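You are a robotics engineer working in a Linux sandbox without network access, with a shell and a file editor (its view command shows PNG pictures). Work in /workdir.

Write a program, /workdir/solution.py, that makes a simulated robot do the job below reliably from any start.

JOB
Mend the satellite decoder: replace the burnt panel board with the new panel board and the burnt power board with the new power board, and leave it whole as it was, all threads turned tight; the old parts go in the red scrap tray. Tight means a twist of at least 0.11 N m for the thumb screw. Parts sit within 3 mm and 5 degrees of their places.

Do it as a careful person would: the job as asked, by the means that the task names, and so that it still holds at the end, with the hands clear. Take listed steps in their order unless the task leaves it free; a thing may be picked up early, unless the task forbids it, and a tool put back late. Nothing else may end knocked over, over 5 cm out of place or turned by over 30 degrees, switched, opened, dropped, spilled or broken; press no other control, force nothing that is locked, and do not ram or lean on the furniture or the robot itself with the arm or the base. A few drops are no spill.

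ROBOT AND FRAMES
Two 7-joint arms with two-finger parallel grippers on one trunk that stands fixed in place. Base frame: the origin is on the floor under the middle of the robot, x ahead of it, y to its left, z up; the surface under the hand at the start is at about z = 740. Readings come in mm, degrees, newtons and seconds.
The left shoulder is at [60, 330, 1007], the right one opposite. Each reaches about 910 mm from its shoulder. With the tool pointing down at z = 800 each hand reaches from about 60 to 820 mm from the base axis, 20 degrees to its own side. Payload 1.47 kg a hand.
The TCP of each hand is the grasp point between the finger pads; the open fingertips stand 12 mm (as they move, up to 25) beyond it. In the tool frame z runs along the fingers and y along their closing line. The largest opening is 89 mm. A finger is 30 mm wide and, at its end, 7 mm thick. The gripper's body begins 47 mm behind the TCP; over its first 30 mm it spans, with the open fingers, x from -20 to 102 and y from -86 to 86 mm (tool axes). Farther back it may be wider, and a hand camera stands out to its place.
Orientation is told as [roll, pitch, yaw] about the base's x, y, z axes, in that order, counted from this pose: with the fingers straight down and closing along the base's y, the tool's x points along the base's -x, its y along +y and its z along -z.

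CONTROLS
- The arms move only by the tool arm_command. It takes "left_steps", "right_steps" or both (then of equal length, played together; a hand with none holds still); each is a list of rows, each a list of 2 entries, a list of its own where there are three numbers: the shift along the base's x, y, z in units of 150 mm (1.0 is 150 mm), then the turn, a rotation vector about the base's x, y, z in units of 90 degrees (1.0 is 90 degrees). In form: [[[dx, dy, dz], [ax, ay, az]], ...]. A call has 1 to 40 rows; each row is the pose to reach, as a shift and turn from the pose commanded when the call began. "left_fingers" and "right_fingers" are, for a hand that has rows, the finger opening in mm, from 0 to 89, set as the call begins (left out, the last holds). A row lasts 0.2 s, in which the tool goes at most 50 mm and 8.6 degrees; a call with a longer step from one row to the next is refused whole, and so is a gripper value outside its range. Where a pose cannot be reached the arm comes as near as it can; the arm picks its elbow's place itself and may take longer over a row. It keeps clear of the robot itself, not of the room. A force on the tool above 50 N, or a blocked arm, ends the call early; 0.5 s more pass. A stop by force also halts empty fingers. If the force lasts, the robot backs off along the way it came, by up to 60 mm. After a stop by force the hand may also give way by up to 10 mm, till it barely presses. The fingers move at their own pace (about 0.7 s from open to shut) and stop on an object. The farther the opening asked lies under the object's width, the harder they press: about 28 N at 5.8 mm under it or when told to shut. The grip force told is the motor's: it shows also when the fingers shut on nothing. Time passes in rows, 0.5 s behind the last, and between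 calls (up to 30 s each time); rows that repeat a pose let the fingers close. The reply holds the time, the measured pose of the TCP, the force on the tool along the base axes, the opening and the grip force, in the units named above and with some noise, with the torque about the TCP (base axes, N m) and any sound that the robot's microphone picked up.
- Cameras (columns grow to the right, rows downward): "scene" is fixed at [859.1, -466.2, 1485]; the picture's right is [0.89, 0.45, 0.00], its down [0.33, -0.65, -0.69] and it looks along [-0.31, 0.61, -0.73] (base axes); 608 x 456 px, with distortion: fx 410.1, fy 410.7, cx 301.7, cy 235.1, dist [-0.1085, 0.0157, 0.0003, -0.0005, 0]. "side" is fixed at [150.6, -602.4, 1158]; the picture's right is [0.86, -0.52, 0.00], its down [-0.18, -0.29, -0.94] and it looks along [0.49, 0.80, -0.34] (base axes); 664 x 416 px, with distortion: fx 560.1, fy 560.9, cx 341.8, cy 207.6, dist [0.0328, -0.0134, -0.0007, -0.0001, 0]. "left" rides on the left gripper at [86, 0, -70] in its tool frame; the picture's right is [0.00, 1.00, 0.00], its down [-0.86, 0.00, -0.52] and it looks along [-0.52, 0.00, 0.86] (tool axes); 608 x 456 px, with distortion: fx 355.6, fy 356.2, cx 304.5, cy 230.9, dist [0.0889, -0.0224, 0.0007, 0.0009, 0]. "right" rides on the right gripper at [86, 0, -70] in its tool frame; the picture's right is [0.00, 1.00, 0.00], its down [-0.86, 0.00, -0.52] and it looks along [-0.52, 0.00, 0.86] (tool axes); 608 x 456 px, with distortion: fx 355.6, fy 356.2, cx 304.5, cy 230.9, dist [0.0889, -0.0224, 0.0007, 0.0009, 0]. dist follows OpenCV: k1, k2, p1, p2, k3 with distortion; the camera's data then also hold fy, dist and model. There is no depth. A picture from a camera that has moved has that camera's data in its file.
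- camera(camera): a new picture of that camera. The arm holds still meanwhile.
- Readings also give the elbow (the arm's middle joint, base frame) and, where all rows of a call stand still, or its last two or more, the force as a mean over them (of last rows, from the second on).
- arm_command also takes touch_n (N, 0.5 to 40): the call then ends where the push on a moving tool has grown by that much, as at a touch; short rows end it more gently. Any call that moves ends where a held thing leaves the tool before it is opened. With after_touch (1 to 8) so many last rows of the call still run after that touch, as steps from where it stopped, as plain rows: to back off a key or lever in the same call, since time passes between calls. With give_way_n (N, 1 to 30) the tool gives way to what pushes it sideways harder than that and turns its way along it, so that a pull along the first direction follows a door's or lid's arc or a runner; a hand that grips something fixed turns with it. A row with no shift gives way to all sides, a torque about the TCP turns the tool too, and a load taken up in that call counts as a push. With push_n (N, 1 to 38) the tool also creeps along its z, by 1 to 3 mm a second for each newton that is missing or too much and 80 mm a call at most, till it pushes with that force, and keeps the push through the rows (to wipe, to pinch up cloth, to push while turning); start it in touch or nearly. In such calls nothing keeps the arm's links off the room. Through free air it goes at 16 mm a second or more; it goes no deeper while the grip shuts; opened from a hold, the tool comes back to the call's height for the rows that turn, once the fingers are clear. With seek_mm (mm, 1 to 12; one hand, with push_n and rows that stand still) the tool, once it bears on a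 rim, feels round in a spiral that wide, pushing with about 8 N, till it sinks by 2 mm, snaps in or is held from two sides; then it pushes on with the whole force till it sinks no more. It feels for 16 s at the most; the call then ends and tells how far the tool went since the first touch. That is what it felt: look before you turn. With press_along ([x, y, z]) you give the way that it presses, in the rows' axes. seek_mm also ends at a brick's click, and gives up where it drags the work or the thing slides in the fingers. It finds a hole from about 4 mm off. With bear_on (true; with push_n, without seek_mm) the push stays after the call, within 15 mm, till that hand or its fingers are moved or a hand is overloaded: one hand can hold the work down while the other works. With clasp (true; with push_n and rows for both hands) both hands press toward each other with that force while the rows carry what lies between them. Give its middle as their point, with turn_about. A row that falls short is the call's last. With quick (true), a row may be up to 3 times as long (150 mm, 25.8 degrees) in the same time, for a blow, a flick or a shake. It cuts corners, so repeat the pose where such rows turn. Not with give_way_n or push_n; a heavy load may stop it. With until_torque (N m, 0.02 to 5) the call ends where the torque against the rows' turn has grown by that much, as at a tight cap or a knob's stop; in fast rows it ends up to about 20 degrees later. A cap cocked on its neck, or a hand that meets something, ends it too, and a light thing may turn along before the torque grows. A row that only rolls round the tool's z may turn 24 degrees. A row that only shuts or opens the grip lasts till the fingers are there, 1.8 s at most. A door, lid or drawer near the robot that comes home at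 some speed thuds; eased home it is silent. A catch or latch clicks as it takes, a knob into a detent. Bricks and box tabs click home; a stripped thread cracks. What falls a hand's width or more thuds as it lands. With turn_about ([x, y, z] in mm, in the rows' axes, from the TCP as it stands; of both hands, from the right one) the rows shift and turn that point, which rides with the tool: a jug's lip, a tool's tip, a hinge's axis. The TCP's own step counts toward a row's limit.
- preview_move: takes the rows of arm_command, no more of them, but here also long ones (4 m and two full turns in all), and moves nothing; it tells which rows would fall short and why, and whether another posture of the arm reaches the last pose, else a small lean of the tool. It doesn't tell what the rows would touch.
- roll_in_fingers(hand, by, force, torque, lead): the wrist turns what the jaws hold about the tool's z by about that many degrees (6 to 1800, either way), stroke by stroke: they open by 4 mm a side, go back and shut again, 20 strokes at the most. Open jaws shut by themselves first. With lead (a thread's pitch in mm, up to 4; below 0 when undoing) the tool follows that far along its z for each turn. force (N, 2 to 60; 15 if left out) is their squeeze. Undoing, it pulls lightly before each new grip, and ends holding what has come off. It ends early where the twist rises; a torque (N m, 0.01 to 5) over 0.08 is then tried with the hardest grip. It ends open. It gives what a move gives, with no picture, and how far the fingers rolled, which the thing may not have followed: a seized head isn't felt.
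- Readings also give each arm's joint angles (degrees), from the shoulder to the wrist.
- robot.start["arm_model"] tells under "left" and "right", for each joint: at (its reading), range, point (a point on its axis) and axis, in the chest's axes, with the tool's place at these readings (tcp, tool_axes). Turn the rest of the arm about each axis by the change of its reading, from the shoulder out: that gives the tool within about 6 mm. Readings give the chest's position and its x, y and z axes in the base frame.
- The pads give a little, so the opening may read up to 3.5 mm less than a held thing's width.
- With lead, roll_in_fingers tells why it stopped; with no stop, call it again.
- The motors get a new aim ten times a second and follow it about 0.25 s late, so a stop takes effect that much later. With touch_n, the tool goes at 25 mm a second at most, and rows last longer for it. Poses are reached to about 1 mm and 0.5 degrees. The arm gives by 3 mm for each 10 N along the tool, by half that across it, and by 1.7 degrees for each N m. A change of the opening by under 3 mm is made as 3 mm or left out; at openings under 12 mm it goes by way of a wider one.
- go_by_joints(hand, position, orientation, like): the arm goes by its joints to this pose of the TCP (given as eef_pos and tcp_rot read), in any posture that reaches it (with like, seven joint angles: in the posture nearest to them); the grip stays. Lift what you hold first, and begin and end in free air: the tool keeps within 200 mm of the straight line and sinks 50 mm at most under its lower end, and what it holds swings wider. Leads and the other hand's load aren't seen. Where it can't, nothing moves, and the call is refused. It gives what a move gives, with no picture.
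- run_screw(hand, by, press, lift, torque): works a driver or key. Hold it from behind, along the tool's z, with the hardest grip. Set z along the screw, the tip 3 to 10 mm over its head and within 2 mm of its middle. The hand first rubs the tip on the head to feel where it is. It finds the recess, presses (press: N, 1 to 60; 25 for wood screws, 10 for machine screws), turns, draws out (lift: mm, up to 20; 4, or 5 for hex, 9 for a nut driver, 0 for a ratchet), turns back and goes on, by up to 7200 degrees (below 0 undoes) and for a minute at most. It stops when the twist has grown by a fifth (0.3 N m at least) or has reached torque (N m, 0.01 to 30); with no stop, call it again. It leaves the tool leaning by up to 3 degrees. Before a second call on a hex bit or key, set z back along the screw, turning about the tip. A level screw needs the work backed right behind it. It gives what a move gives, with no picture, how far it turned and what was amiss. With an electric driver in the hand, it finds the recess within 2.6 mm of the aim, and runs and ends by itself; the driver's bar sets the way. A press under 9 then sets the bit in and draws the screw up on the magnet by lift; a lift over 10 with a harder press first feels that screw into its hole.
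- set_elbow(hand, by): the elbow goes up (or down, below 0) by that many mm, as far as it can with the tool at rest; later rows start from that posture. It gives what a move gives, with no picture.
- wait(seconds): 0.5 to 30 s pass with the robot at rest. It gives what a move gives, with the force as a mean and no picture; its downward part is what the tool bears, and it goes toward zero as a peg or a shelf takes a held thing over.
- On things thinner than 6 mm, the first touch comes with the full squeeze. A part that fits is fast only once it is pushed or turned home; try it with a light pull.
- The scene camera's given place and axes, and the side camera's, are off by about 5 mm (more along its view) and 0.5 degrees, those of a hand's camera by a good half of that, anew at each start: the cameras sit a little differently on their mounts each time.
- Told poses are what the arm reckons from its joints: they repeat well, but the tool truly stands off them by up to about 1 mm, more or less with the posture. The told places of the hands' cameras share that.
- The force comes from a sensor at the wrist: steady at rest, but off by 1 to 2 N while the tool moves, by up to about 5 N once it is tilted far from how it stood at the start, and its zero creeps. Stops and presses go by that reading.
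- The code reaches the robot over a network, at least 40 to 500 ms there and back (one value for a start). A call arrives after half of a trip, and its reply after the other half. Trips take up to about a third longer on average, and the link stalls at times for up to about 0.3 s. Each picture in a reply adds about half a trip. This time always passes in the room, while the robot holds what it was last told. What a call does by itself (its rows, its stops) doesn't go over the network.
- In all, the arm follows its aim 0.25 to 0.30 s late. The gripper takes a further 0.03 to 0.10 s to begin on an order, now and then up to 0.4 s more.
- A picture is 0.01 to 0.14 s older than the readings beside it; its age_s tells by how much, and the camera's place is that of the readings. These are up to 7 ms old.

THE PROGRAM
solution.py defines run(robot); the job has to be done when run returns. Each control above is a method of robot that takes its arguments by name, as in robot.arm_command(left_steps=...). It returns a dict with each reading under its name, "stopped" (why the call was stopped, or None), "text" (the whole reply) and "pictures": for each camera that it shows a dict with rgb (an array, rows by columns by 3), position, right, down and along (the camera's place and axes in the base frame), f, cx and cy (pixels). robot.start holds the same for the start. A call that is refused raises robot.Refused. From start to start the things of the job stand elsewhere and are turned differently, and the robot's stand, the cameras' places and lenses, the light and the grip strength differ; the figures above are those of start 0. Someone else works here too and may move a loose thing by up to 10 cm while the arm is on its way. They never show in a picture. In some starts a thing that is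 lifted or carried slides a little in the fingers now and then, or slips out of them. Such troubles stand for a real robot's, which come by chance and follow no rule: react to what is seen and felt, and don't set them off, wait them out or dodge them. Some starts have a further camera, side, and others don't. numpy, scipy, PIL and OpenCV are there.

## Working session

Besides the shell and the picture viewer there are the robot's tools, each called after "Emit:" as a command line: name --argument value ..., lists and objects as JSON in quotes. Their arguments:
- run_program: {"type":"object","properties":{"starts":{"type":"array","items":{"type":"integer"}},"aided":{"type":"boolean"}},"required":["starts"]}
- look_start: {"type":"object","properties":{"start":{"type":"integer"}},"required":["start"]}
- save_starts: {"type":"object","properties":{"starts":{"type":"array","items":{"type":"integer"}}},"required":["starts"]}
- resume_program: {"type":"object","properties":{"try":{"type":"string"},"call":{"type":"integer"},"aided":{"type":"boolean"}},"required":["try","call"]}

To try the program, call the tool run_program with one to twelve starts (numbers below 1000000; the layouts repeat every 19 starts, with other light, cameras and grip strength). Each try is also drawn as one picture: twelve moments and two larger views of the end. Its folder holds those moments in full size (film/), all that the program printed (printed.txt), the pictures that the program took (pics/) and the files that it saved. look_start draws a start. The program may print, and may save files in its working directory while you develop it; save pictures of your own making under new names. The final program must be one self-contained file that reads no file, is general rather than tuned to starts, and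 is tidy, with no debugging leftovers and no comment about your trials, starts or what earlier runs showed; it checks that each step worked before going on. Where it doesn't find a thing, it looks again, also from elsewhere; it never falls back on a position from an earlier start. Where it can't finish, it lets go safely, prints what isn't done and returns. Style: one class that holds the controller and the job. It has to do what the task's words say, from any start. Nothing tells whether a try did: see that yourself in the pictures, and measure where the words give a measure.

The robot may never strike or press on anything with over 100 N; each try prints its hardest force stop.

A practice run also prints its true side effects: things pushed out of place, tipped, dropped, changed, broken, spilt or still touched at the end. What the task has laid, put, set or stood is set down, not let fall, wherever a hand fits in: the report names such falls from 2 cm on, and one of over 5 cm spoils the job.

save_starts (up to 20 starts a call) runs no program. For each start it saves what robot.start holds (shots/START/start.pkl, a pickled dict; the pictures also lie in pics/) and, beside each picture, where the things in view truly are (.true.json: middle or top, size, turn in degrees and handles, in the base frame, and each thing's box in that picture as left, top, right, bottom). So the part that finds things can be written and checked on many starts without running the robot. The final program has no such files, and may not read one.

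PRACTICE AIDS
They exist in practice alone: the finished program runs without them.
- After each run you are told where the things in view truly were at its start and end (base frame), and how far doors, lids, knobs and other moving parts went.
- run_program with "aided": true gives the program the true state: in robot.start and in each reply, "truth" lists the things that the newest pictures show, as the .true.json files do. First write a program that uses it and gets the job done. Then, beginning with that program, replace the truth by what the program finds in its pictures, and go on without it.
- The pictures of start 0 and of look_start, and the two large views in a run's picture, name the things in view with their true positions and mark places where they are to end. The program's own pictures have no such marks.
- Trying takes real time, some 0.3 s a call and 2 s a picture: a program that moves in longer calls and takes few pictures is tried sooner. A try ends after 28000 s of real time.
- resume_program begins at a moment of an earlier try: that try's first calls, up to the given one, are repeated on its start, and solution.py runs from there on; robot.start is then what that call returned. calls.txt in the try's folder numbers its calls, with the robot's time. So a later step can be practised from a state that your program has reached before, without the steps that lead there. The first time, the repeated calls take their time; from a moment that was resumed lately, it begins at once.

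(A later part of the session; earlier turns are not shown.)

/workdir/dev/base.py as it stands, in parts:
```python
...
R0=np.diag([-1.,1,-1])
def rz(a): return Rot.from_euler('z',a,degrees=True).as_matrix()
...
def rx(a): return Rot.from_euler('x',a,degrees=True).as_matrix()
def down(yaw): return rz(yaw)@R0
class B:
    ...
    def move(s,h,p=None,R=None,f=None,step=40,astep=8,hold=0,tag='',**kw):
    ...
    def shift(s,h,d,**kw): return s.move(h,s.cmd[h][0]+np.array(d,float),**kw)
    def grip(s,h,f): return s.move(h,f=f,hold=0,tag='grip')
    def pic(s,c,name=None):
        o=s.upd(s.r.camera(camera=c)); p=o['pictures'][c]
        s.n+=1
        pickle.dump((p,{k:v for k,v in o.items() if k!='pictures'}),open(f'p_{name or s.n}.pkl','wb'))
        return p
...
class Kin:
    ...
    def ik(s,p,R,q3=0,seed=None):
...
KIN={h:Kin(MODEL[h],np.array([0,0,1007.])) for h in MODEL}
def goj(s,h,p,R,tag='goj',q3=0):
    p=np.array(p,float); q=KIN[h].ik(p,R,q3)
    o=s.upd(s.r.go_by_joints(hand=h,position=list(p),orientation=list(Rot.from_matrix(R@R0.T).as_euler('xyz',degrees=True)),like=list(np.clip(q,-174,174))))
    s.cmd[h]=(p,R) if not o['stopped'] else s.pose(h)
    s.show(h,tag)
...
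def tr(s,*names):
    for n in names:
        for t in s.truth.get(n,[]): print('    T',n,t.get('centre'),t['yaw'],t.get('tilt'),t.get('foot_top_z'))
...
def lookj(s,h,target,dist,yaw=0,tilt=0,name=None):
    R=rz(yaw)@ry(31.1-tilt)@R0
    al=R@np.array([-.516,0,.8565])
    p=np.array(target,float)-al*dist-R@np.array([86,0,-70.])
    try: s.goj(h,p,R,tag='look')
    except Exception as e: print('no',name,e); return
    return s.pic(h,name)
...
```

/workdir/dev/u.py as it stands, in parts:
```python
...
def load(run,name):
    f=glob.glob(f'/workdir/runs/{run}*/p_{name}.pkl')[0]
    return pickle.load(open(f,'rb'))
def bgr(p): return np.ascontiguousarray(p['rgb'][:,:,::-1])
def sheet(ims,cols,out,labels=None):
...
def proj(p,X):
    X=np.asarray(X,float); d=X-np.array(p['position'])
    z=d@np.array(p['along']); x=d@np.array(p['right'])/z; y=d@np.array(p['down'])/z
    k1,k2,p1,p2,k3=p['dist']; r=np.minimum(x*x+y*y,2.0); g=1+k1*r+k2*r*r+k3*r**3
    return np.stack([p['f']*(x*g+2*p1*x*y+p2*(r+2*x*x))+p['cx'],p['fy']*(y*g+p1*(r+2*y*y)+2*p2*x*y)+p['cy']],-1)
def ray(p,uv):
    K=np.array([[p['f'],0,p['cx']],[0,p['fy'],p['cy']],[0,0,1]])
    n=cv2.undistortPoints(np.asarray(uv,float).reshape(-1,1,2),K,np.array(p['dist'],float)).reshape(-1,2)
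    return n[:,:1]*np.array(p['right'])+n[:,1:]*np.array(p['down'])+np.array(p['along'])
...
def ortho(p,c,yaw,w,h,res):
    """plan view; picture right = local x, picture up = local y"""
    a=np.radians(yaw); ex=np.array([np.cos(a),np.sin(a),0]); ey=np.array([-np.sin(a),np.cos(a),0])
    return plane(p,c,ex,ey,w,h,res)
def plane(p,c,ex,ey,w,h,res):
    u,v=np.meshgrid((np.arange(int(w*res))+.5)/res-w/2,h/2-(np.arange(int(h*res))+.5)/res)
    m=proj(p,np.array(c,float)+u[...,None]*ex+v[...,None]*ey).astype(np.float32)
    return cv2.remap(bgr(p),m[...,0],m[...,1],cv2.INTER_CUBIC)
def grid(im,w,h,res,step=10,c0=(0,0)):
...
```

View /workdir/v/a.png

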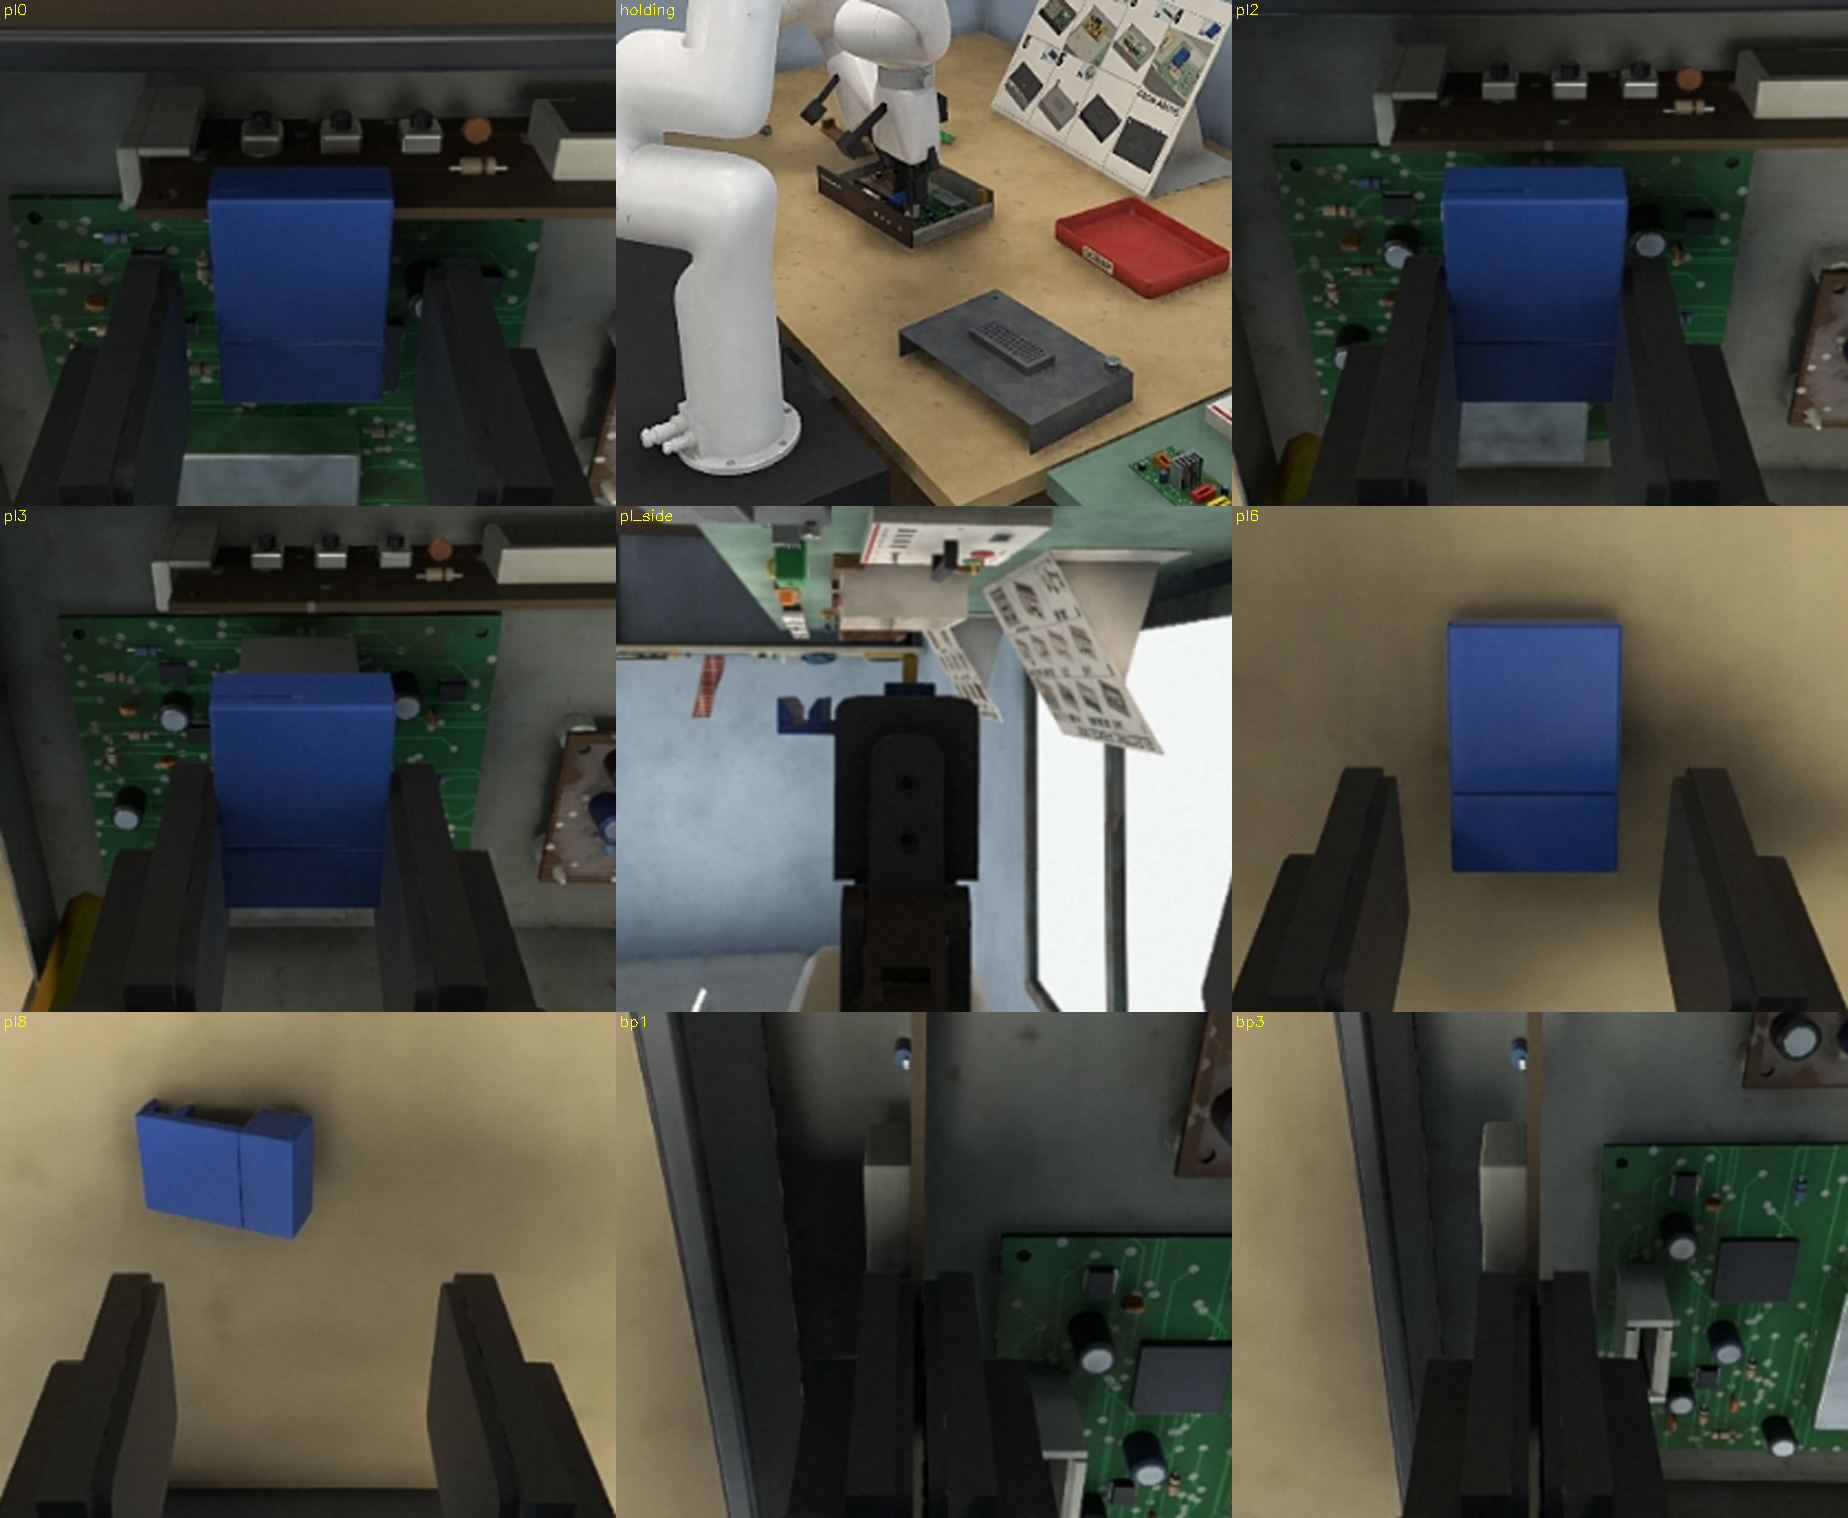

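```bash
cd /workdir; cat > dev/t.py <<'E'
from base import *
def frame(x,z): 
    x=np.array(x,float);z=np.array(z,float); return np.c_[x,np.cross(z,x),z]
for C in ([400,0,930],[450,0,900],[350,0,900]):
  for a in (45,):
    Rb=rx(a)
    for s in(-1,1):
        Rg=Rb@frame([s,0,0],[0,-1,0]); pg=C+Rb@[s*45,19,0]
        Rr=Rb@frame([-s,0,0],[0,0,-1]); pr=C+Rb@[0,0,33]
        print(C,s,KIN['left'].ik(pg,Rg).round(),KIN['right'].ik(pr,Rr).round())
E
cd dev; python3 t.py; cd ..
cat > dev/e6.py <<'E'
def frame(x,z): 
    x=np.array(x,float);z=np.array(z,float); return np.c_[x,np.cross(z,x),z]
def run(robot):
    b=B(robot); h='right'; Y=-84
    D=lambda x,y,z: np.array([468,35.3,740])+rz(Y)@np.array([x,y,z])
    b.shift(h,[0,0,40]); b.goj(h,[620,-260,860],down(-90)); b.move(h,[620,-260,796]); b.shift(h,[0,0,-10],step=2,touch_n=2); b.grip(h,55); b.shift(h,[0,0,90]); b.pic(h,'tray'); b.tr('burnt panel board')
    b.goj(h,D(-57,16,110),down(Y)); b.move(h,D(-57,16,53),f=40); b.grip(h,0); b.pic(h,'bw0'); b.grip(h,40); b.shift(h,[0,0,30])
    b.move(h,R=down(Y+90),astep=20); b.shift(h,[0,0,-30]); b.grip(h,0); b.pic(h,'bw1')
    for k in range(3): b.shift(h,[0,0,1.5],hold=2,tag='pull')
    b.shift(h,[0,0,15],step=4,hold=2);b.pic(h,'bw2'); b.tr('burnt power board','decoder base')
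    b.shift(h,[0,0,50]); b.goj(h,[680,-260,850],down(0)); b.move(h,[680,-260,789]); b.shift(h,[0,0,-10],step=2,touch_n=2); b.grip(h,50); b.shift(h,[0,0,110],f=89); b.pic(h,'tray2');b.tr('burnt power board')
    b.lookj(h,D(0,0,20),270,Y+90,31,'all')
    b.lookj(h,D(45,-35,25),170,Y+90,10,'hd_a')
    b.lookj(h,D(-55,-15,25),170,Y+90,10,'pin_a')
    b.lookj(h,D(-55,-15,25),160,Y,31,'pin_b')
    b.lookj(h,D(45,-35,25),160,Y,31,'hd_b')
    b.lookj(h,D(0,0,20),300,Y,31,'all2')
    b.lookj(h,D(0,0,20),280,Y-90,31,'all3')
    b.lookj(h,D(0,0,20),300,Y-180,31,'all4')
    b.goj(h,[400,-300,950],down(-90))
    g='left'; s=1
    Rb=rz(-86)@rx(90); C=np.array([628,250,748.])
    Rg=frame([s,0,0],[0,-1,0]); pg=np.array([s*45,19,0])
    b.goj(g,C+Rb@pg+[0,0,70],Rb@Rg); b.move(g,C+Rb@pg+[0,0,15],f=42); b.pic(g,'g0'); b.move(g,C+Rb@pg); b.grip(g,24); b.shift(g,[0,0,80]); b.pic(g,'g1'); b.tr('new panel board')
    Rb=rx(45); C=np.array([400,0,930.])
    b.goj(g,C+Rb@pg,Rb@Rg); b.pic(g,'g2'); b.tr('new panel board')
    Rr=Rb@frame([-s,0,0],[0,0,-1]); pr=np.array([0,0,33])
    b.goj(h,C+Rb@(pr+[0,0,70]),Rr); b.move(h,C+Rb@(pr+[0,0,20]),f=20); b.pic(h,'r0'); b.pic(g,'g3')
    b.move(h,C+Rb@pr,step=5); b.pic(h,'r1'); b.grip(h,0); print(b.last['left_wrist_force']); b.pic(h,'r2'); b.pic(g,'g4'); b.pic('side','s')
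    b.grip(g,42); b.move(g,C+Rb@(pg+[0,30,0])); b.pic(g,'g5'); b.pic(h,'r3'); b.tr('new panel board')
E
cat dev/base.py dev/e6.py > solution.py
```

```text
[400, 0, 930] -1 [ 35. -17.   0. 149.  66.  39. 165.] [ 29. -11.   0. 142.  63.  44. -16.]
[400, 0, 930] 1 [ 27.  -2.   0. 133.  63.  45. -18.] [ 29. -11.   0. 142.  63.  44. 164.]
[450, 0, 900] -1 [ 31.  -5.   0. 141.  69.  40. 156.] [ 26.   0.   0. 134.  65.  45. -23.]
[450, 0, 900] 1 [ 24.   9.   0. 125.  64.  46. -23.] [ 26.   0.   0. 134.  65.  45. 157.]
[350, 0, 900] -1 [ 43. -21.   0. 157.  75.  33. 161.] [ 35. -16.   0. 151.  69.  38. -20.]
[350, 0, 900] 1 [ 32.  -6.   0. 143.  70.  40. -24.] [ 35. -16.   0. 151.  69.  38. 160.]
```

Emit:
resume_program --try "006_start1" --call 133 --aided true

```text
start 1: the program ran to its end; ended at 352 s after 69 calls; force stops 0; side effects: sat panel is still touched; picture: runs/007_start1/film.png
truly, at the start (base frame, mm): decoder base middle [468.0, 36.0, 763.0], turned -84.0 degrees; new power board middle [624.0, 410.0, 752.0], turned -3.0 degrees; new panel board middle [628.0, 250.0, 744.0], turned -86.0 degrees; vented cover middle [468.0, 36.0, 774.0], turned -84.0 degrees; thumb screw middle [514.0, 139.0, 789.0], turned -84.0 degrees; thumb screw middle [535.0, -56.0, 789.0], turned -84.0 degrees; red scrap tray top [650.0, -260.0, 744.0], turned -90.0 degrees
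truly, at the end (base frame, mm): decoder base middle [468.0, 36.0, 763.0], turned -84.0 degrees; new power board middle [624.0, 410.0, 752.0], turned -3.0 degrees; new panel board middle [400.0, -2.0, 927.0], turned 0.0 degrees; vented cover middle [352.0, -400.0, 764.0], turned -84.0 degrees; link plug middle [316.0, -172.0, 745.0], turned -84.0 degrees; thumb screw middle [402.0, 387.0, 748.0], turned -80.0 degrees; thumb screw middle [418.0, -492.0, 779.0], turned -17.0 degrees; burnt panel board middle [598.0, -260.0, 748.0], turned -91.0 degrees; burnt power board middle [680.0, -260.0, 756.0], turned -90.0 degrees; red scrap tray top [650.0, -260.0, 744.0], turned -90.0 degrees; scrap tray middle [650.0, -260.0, 754.0], turned -90.0 degrees; decoder leaflet middle [861.0, 67.0, 873.0], turned -91.0 degrees
 836.1] [-0.1, 21.2, 6.0] F [-0.6, 0.2, 0.1] T [-0.02, -0.08, 0.01] w 89.0 0.1  []
look t 311.0 rt 215.1 right [447.3, 84.6, 831.7] [0.1, 0.1, -84.0] F [0.0, 0.1, -0.1] T [-0.02, -0.01, 0.0] w 89.0 0.0  []
look t 312.8 rt 218.3 right [438.7, -17.5, 831.8] [0.1, 0.2, -83.9] F [0.2, 0.0, -0.2] T [0.0, 0.03, 0.0] w 89.0 0.0  []
look t 314.8 rt 221.2 right [461.2, 102.7, 946.8] [0.1, 0.1, -83.9] F [0.2, 0.2, -0.4] T [-0.01, 0.03, -0.01] w 89.0 0.0  []
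look t 318.4 rt 225.8 right [526.3, 40.8, 930.2] [0.1, 0.0, -173.8] F [0.4, 0.2, 0.1] T [-0.03, 0.06, -0.01] w 89.0 0.0  []
look t 321.3 rt 229.7 right [474.9, -33.4, 946.8] [0.1, 0.2, 95.8] F [0.4, 0.1, -0.3] T [-0.02, 0.08, 0.0] w 89.0 0.1  []
goj t 326.5 rt 236.3 right [399.8, -300.1, 949.8] [0.2, 0.1, -90.0] F [0.1, 0.1, 0.0] T [-0.02, 0.02, -0.01] w 89.0 0.0  []
goj t 328.6 rt 238.0 left [631.3, 205.3, 836.8] [-0.1, 0.0, 94.0] F [-0.2, -0.4, 0.9] T [0.06, -0.02, 0.01] w 89.0 0.0  []
 t 330.3 rt 239.5 left [631.3, 204.7, 782.2] [0.1, -0.1, 94.0] F [0.2, -0.4, 0.6] T [0.06, 0.04, 0.0] w 42.2 0.1  []
 t 331.5 rt 241.4 left [631.3, 205.1, 767.9] [0.0, -0.1, 94.0] F [0.3, -0.8, 0.3] T [0.11, 0.05, 0.0] w 42.2 0.0  []
grip t 333.2 rt 243.5 left [631.2, 205.2, 766.7] [0.1, -0.1, 94.0] F [0.2, -0.5, 0.1] T [0.07, 0.05, 0.0] w 28.2 10.8  []
 t 334.5 rt 245.5 left [631.6, 204.8, 847.2] [0.1, -0.1, 94.0] F [0.1, -0.2, 0.2] T [0.01, 0.03, 0.0] w 28.2 10.8  []
    T new panel board [629.0, 250.0, 825.0] -86.0 90 [820.0, 830.0]
goj t 337.3 rt 249.2 left [444.8, 13.6, 943.4] [44.9, -0.1, 179.8] F [1.3, -0.8, 0.0] T [0.14, 0.14, -0.17] w 28.2 10.6  []
    T new panel board [400.0, -2.0, 927.0] -1.0 45 [914.0, 940.0]
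goj t 343.4 rt 262.1 right [399.9, -72.8, 1003.3] [45.0, -0.2, -0.2] F [-0.4, -1.6, -2.1] T [0.4, -0.04, -0.04] w 89.0 0.1  []
 t 344.6 rt 263.7 right [400.1, -37.3, 966.9] [45.1, 0.1, 0.0] F [-0.6, -1.7, -2.0] T [0.41, -0.06, -0.08] w 19.5 0.0  []
 t 346.9 rt 268.1 right [400.0, -23.2, 953.2] [45.1, 0.1, 0.0] F [-0.6, -1.6, -2.0] T [0.4, -0.05, -0.08] w 19.5 0.1  []
grip t 348.4 rt 271.7 right [400.1, -23.5, 953.2] [45.1, 0.1, -0.1] F [-0.6, -1.4, -2.0] T [0.39, -0.03, -0.12] w 2.6 24.4  []
[0.9, -0.5, -0.3]
grip t 350.6 rt 277.1 left [444.8, 13.6, 943.4] [44.9, 0.0, 179.9] F [1.0, -0.7, -0.1] T [0.1, 0.12, -0.14] w 41.9 0.1  []
 t 351.6 rt 278.0 left [444.5, 34.4, 964.5] [44.9, 0.0, 179.9] F [1.1, -0.8, -0.1] T [0.11, 0.12, -0.15] w 41.9 0.0  []
    T new panel board [400.0, -2.0, 927.0] 0.0 45 [914.0, 940.0]
```

```bash
cd /workdir/dev; grep -E "^(grip|pull|    T|no)|stopped" ../runs/007*/printed.txt | cut -c1-190 | head -20;  tail -1 ../runs/007*/calls.txt; python3 -c "
from u import *
n=[k for k in ['hd_a','pin_a','pin_b','hd_b','g1','r0','g4','r3','s'] if glob.glob(f'../runs/007*/p_{k}.pkl')]
sheet([cv2.resize(bgr(load('007',k)[0])[60:380,100:510],None,fx=1.6,fy=1.6,interpolation=cv2.INTER_CUBIC) for k in n],3,'a',n)
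"
```

```text
 t 270.1 rt 162.2 right [620.1, -260.1, 790.6] [-0.2, 0.1, -89.8] F [-0.1, 0.2, 0.3] T [-0.02, 0.01, 0.0] w 2.6 24.8 stopped in row 5 (right hand): the force on the tool changed by as much a
grip t 271.4 rt 163.4 right [620.2, -260.1, 790.5] [-0.2, 0.1, -89.8] F [0.0, 0.2, 0.1] T [-0.02, 0.0, 0.0] w 54.7 0.2  []
    T burnt panel board [598.0, -260.0, 748.0] -91.0 90 [744.0, 753.0]
grip t 278.6 rt 170.6 right [478.7, 93.1, 793.8] [0.0, -0.3, -84.1] F [0.4, -1.8, 1.9] T [0.02, 0.06, 0.02] w 22.1 27.4  []
grip t 280.0 rt 174.1 right [477.8, 93.4, 792.7] [0.0, -0.3, -84.1] F [0.3, 0.1, 0.0] T [-0.01, 0.04, -0.01] w 40.0 0.0  []
grip t 286.3 rt 180.3 right [478.4, 93.6, 794.0] [0.1, 0.0, 6.0] F [0.1, -0.9, 1.9] T [-0.06, 0.05, 0.04] w 24.0 27.6  []
pull t 287.9 rt 183.9 right [477.6, 93.5, 794.2] [0.0, 0.0, 5.9] F [1.1, -1.5, 1.1] T [-0.01, 0.0, 0.0] w 24.0 27.8  []
pull t 289.3 rt 186.0 right [477.8, 93.7, 795.8] [-0.1, 0.1, 6.0] F [-0.2, -2.6, -0.3] T [-0.08, 0.03, 0.03] w 24.0 27.8  []
pull t 290.6 rt 187.8 right [477.9, 93.4, 797.8] [0.1, 0.0, 6.0] F [0.5, -0.8, -0.4] T [-0.05, 0.03, 0.0] w 24.0 28.3  []
    T burnt power board [479.0, 94.0, 785.0] -84.0 0 [773.0, 797.0]
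    T decoder base [468.0, 36.0, 763.0] -84.0 0 [740.0, 787.0]
 t 298.6 rt 199.8 right [680.0, -259.7, 784.1] [0.1, 0.2, 0.2] F [0.3, 0.0, 0.4] T [0.03, 0.0, -0.01] w 24.0 27.8 stopped in row 5 (right hand): the force on the tool changed by as much as w
grip t 299.9 rt 201.3 right [680.0, -259.7, 784.1] [0.1, 0.2, 0.2] F [0.1, 0.1, 0.2] T [-0.02, 0.03, 0.0] w 49.9 0.1  []
    T burnt power board [680.0, -260.0, 756.0] -90.0 0 [744.0, 768.0]
grip t 333.2 rt 243.5 left [631.2, 205.2, 766.7] [0.1, -0.1, 94.0] F [0.2, -0.5, 0.1] T [0.07, 0.05, 0.0] w 28.2 10.8  []
    T new panel board [629.0, 250.0, 825.0] -86.0 90 [820.0, 830.0]
    T new panel board [400.0, -2.0, 927.0] -1.0 45 [914.0, 940.0]
grip t 348.4 rt 271.7 right [400.1, -23.5, 953.2] [45.1, 0.1, -0.1] F [-0.6, -1.4, -2.0] T [0.39, -0.03, -0.12] w 2.6 24.4  []
grip t 350.6 rt 277.1 left [444.8, 13.6, 943.4] [44.9, 0.0, 179.9] F [1.0, -0.7, -0.1] T [0.1, 0.12, -0.14] w 41.9 0.1  []
    T new panel board [400.0, -2.0, 927.0] 0.0 45 [914.0, 940.0]
202 352.1 s camera
```

View /workdir/v/a.png

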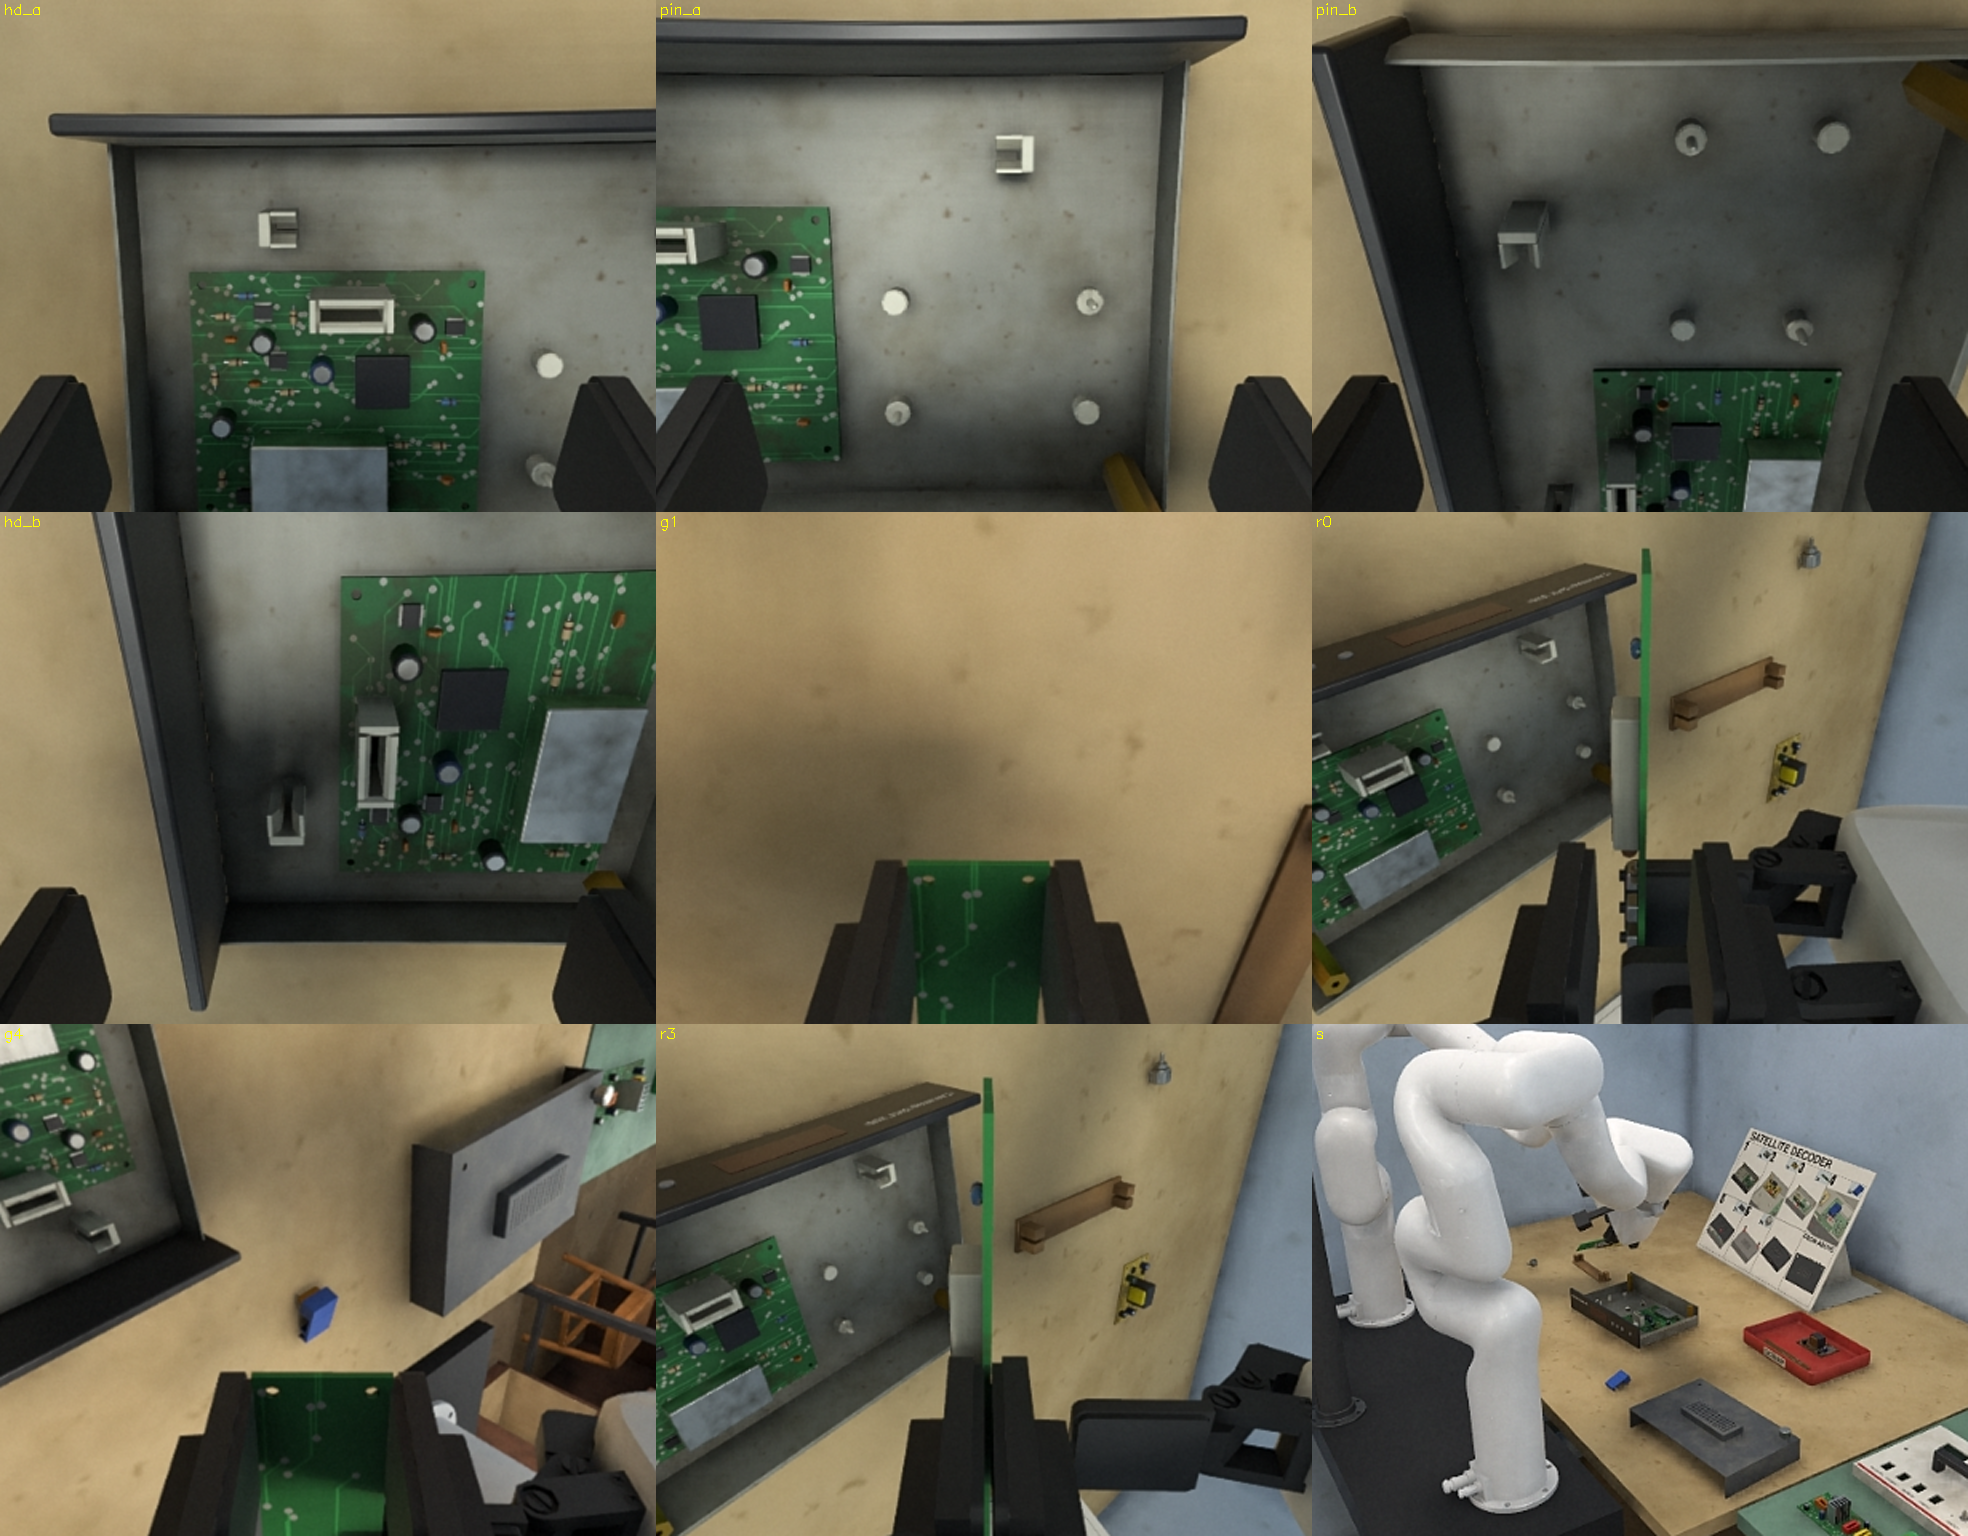

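```bash
cd /workdir/dev; cat > ba.py <<'E'
from u import *
from scipy.spatial.transform import Rotation as Rot
from scipy.optimize import least_squares
def corr(p,m):
    M=np.c_[p['right'],p['down'],p['along']]; q=dict(p)
    q['position']=p['position']+M@m[:3]; M=M@Rot.from_rotvec(m[3:],degrees=True).as_matrix()
    q['right'],q['down'],q['along']=M.T; return q
if __name__=='__main__':
  sift=cv2.SIFT_create(contrastThreshold=0.015); P=[];pairs=[]
  for run,names in (('007',['all','hd_a','pin_a','pin_b','hd_b','all2','all3','all4']),('005',['all','plug_top','plug_a','plug_b','panel_b','pow_c','pow_top','panel_f'])):
    ps=[load(run,n)[0] for n in names]; F=[]
    for p in ps:
        C=np.array([468,35,752.]); im=ortho(p,C,0,400,400,3); k,d=sift.detectAndCompute(cv2.cvtColor(im,cv2.COLOR_BGR2GRAY),None)
        uv=np.array([a.pt for a in k])-0.25; X=C+np.c_[(uv[:,0]+.5)/3-200,200-(uv[:,1]+.5)/3,0*uv[:,0]]; F.append((X,proj(p,X),d))
    for i in range(len(ps)):
        for j in range(i):
            m=[a for a,b in cv2.BFMatcher().knnMatch(F[i][2],F[j][2],k=2) if a.distance<.7*b.distance and np.linalg.norm(F[i][0][a.queryIdx]-F[j][0][a.trainIdx])<25]
            if len(m)>8: pairs.append((len(P)+i,len(P)+j,F[i][1][[a.queryIdx for a in m]],F[j][1][[a.trainIdx for a in m]]))
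    P+=ps
  def res(m):
    Q=[corr(p,m) for p in P]; r=[]
    for i,j,a,b in pairs:
        n=np.cross(ray(Q[i],a),ray(Q[j],b)); r.append(n@(Q[i]['position']-Q[j]['position'])/np.linalg.norm(n,axis=1))
    return np.concatenate(r)
  s=least_squares(res,np.zeros(6),loss='cauchy',f_scale=.5); print(s.x.round(2).tolist(),len(s.fun),np.median(abs(s.fun)),np.median(abs(res(np.zeros(6)))))
E
python3 ba.py
```

```text
[-0.77, 1.02, 2.73, -0.16, 0.03, -0.07] 3450 0.23009665928916387 1.5217334336540524
```

```bash
cd /workdir/dev; cat > m.py <<'E'
from ba import *
MR=np.array([-0.77, 1.02, 2.73, -0.16, 0.03, -0.07])
L=lambda r,n: corr(load(r,n)[0],MR)
C=np.array([468,35.5,740.]); Y=-84
Rz=Rot.from_euler('z',Y,degrees=True).as_matrix()
def view(r,n,x,y,z,w,h,res,step=5): 
    im=ortho(L(r,n),C+Rz@[x,y,z],Y,w,h,res); im=(255*(im/255.)**.7).astype(np.uint8)
    return grid(im,w,h,res,step,(x,y))
E
python3 -c "
from m import *
a=[view('007',n,0,0,z,250,170,3.8,10) for n,z in (('all',45),('all3',45),('all2',10),('all4',10))]
sheet(a,2,'a')
"
```

```text
(no output)
```

View /workdir/v/a.png

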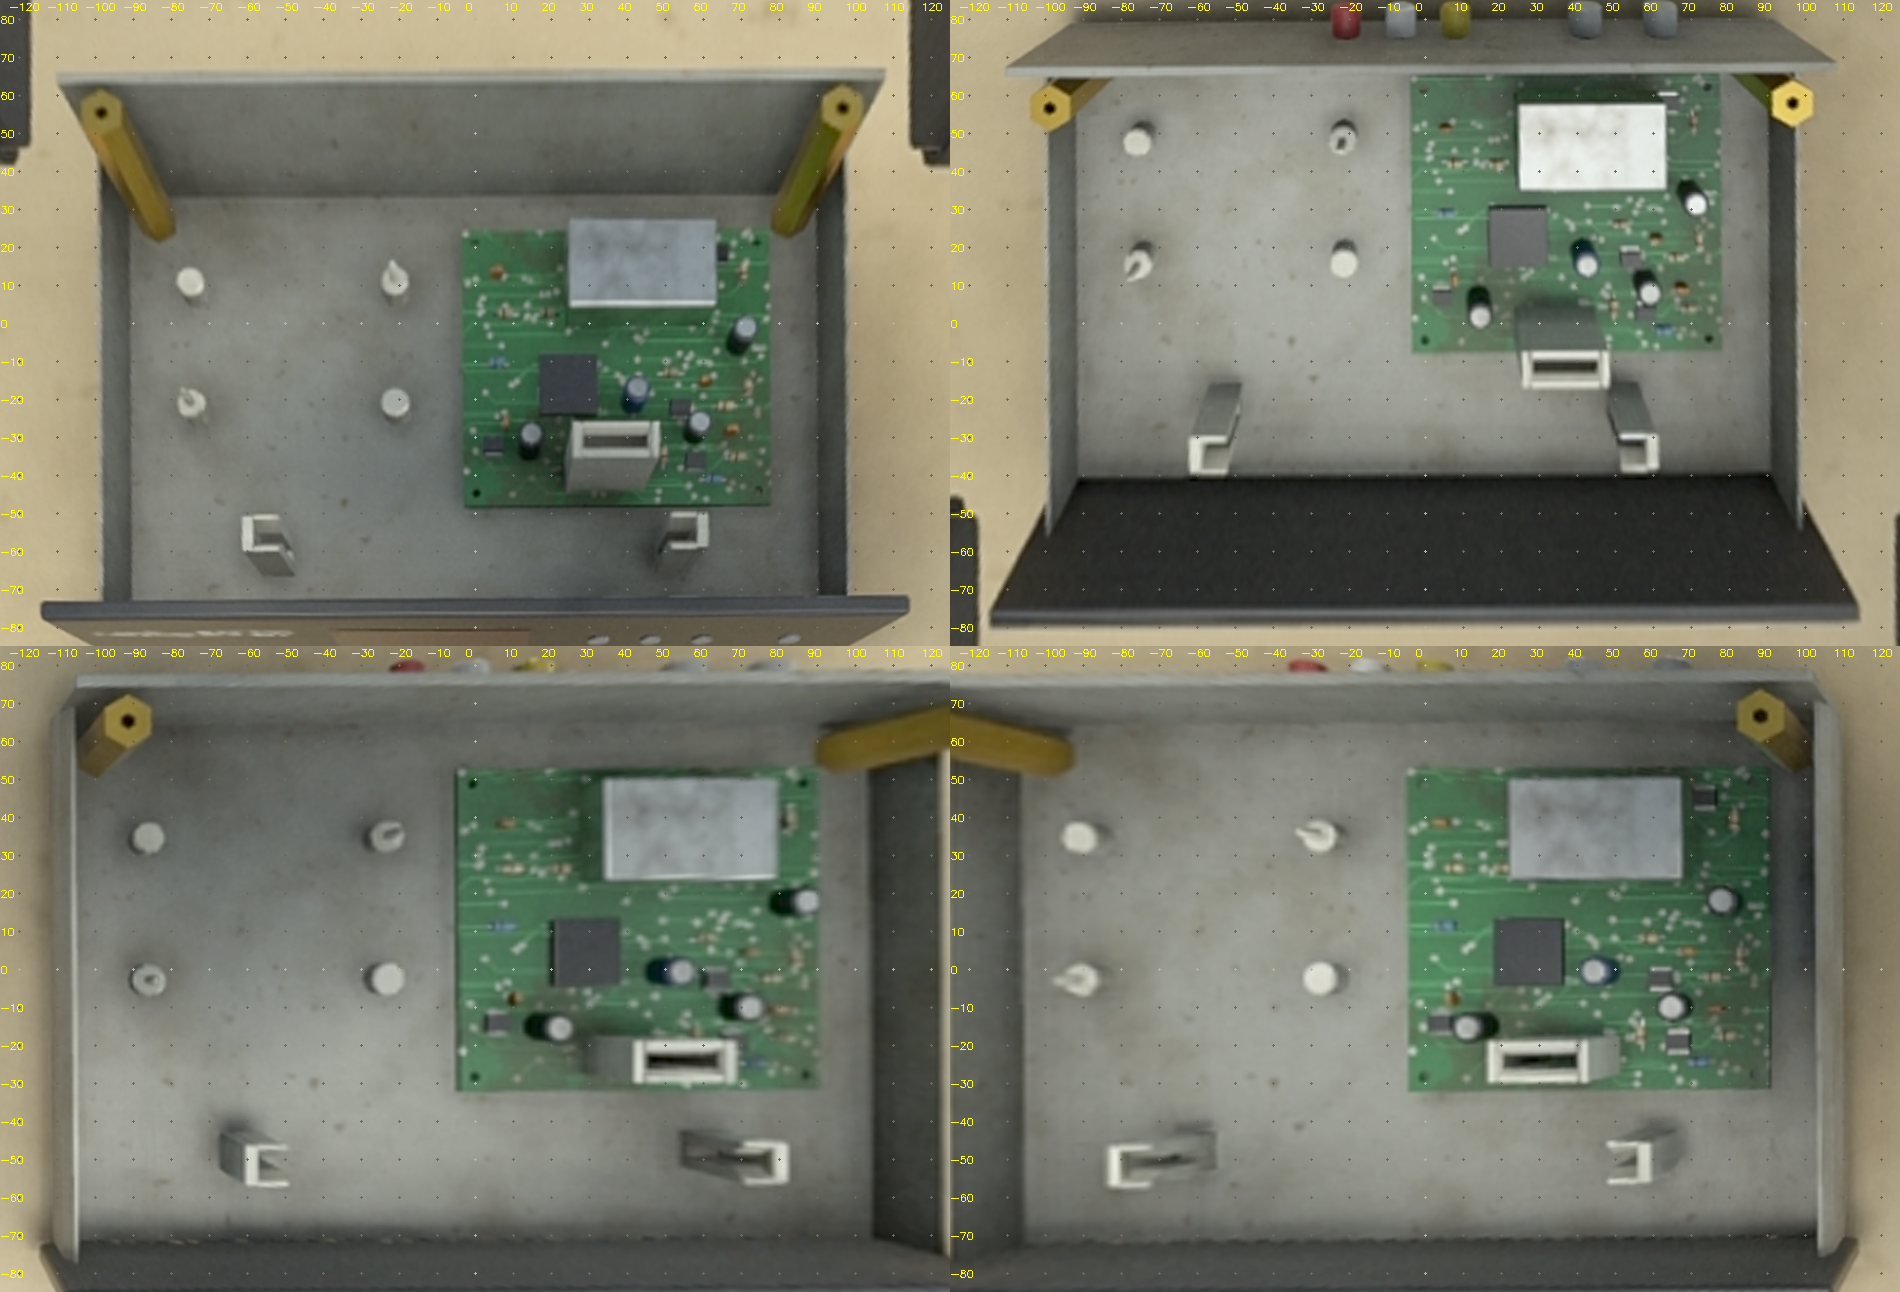

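```bash
cd /workdir/dev; cat >> m.py <<'E'
def clicks(tiles,cols,pts,T=None):
    W=max(int(t[5]*t[7]) for t in tiles); H=max(int(t[6]*t[7]) for t in tiles); out={}
    for name,cl in pts.items():
        obs=[]
        for u,v in cl:
            r,n,x,y,z,w,h,res=tiles[v//H*cols+u//W]; p=L(r,n)
            obs.append((p,proj(p,C+Rz@[x+(u%W+.5)/res-w/2,y+h/2-(v%H+.5)/res,z])))
        out[name]=Rz.T@(tri(obs)-C)
    return out
E
python3 -c "
from m import *
tiles=[('007',n,0,0,z,250,170,3.8) for n,z in (('all',45),('all3',45),('all2',10),('all4',10))]
o=clicks(tiles,2,dict(postL=[(101,112),(1049,108),(128,721)],postR=[(843,108),(1792,103),(1760,716)],
so_bl=[(190,282),(1137,141),(149,838),(1079,837)],so_fr=[(396,402),(1344,264),(388,979),(1319,978)],
header=[(615,440),(1565,370),(685,1061),(1538,1061)],hd_bl=[(571,422),(1522,351),(633,1039),(1487,1039)],mb_bl=[(463,231),(456,768),(1407,767)],mb_fr=[(772,506),(821,1090),(1770,1089),(1722,350)],
can_bl=[(569,220),(1518,104),(603,778),(1509,777)],can_fr=[(716,306),(1666,189),(777,879),(1682,878)],
gLob=[(242,517),(1189,437),(245,1146),(1107,1146)],gLof=[(242,551),(1189,474),(245,1186),(1107,1187)],gLib=[(279,516),(1226,437),(288,1146),(1152,1146)],
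gRob=[(708,512),(1658,434),(789,1142),(1651,1142)],gRof=[(708,547),(1658,472),(789,1183),(1651,1183)],
chip_bl=[(539,355),(1488,208),(552,919),(1494,918)],chip_fr=[(597,413),(1547,265),(621,986),(1563,986)],
fw_li=[(41,603),(992,607)],fw_lo=[(41,617),(992,623)],fw_ri=[(909,597),(1859,604)],bw_lo=[(58,73),(1007,67)],bw_li=[(58,82),(1007,76)],bw_ro=[(885,69),(1835,61)]))
d=o['postR']-o['postL']; R=Rot.from_euler('z',-np.arctan2(d[1],d[0])).as_matrix(); m=(o['postR']+o['postL'])/2; print(m,np.degrees(np.arctan2(d[1],d[0])))
for k,v in o.items(): print(k,(R@(v-m*[1,1,0])+[0,57,0]).round(1))
from base import Rot,R0
def tool(run,n,h='right'):
    p=load(run,n)[0]; M=np.c_[p['right'],p['down'],p['along']]; Mt=np.c_[[0,1,0],[-.8565,0,-.5161],[-.5161,0,.8565]]; R=M@Mt.T
    return p['position']-R@[86,0,-70],R
ims=[view('005','pow_top',-57,16,15.6,90,60,7),view('005','pow_top',-57,16,28,90,60,7),view('005','pow_top',-57,16,37.6,90,60,7)]
g=lambda im:(255*(im/255.)**.6).astype(np.uint8)
t,R=tool('006','pl4'); ims.append(grid(g(plane(load('006','pl_side')[0],t+R@[0,12,15],-R[:,0],-R[:,2],90,60,7)),90,60,7,5,(0,-15)))
ims.append(grid(g(plane(L('006','pl3'),C+Rz@[15,-48.4,25],Rz[:,0],Rz[:,2],90,60,7)),90,60,7,5,(15,25)))
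ims.append(view('005','panel_f',-20,-48,32.5,90,60,7))
ims.append(view('005','plug_top',40,-34,42.5,90,60,7))
ims.append(grid(g(ortho(load('002','pw2')[0],[433,212,741.6],124,90,60,7)),90,60,7,5))
ims.append(grid(g(ortho(load('005','np_top')[0],[628,250,749],-86,140,60,4.5)),140,60,4.5,10))
sheet(ims,3,'a')
"
```

```text
[-0.9458481  56.93114859 44.36162952] 0.34461655478055964
postL [-98.   57.   44.3]
postR [98.  57.  44.4]
so_bl [-85.9  34.4  13.8]
so_fr [-23.8  -2.6  14. ]
header [ 39.9 -23.   30.4]
hd_bl [ 27.6 -17.6  30.2]
mb_bl [-3.4 52.9  9.3]
mb_fr [ 91.7 -32.6   9.5]
can_bl [28.3 47.9 19.7]
can_fr [71.9 22.2 19.6]
gLob [-66.4 -43.2  28.3]
gLof [-66.3 -53.1  28.6]
gLib [-55.8 -43.2  28.3]
gRob [ 66.6 -42.9  28.6]
gRof [ 66.4 -53.   28.9]
chip_bl [20.  12.8 11.7]
chip_fr [37.9 -4.9 11.5]
fw_li [-113.3  -73.3   45.9]
fw_lo [-113.1  -77.1   46.3]
fw_ri [113.7 -73.3  46.4]
bw_lo [-109.3   67.6   43.9]
bw_li [-109.3   65.2   43.9]
bw_ro [109.8  67.7  43.5]
```

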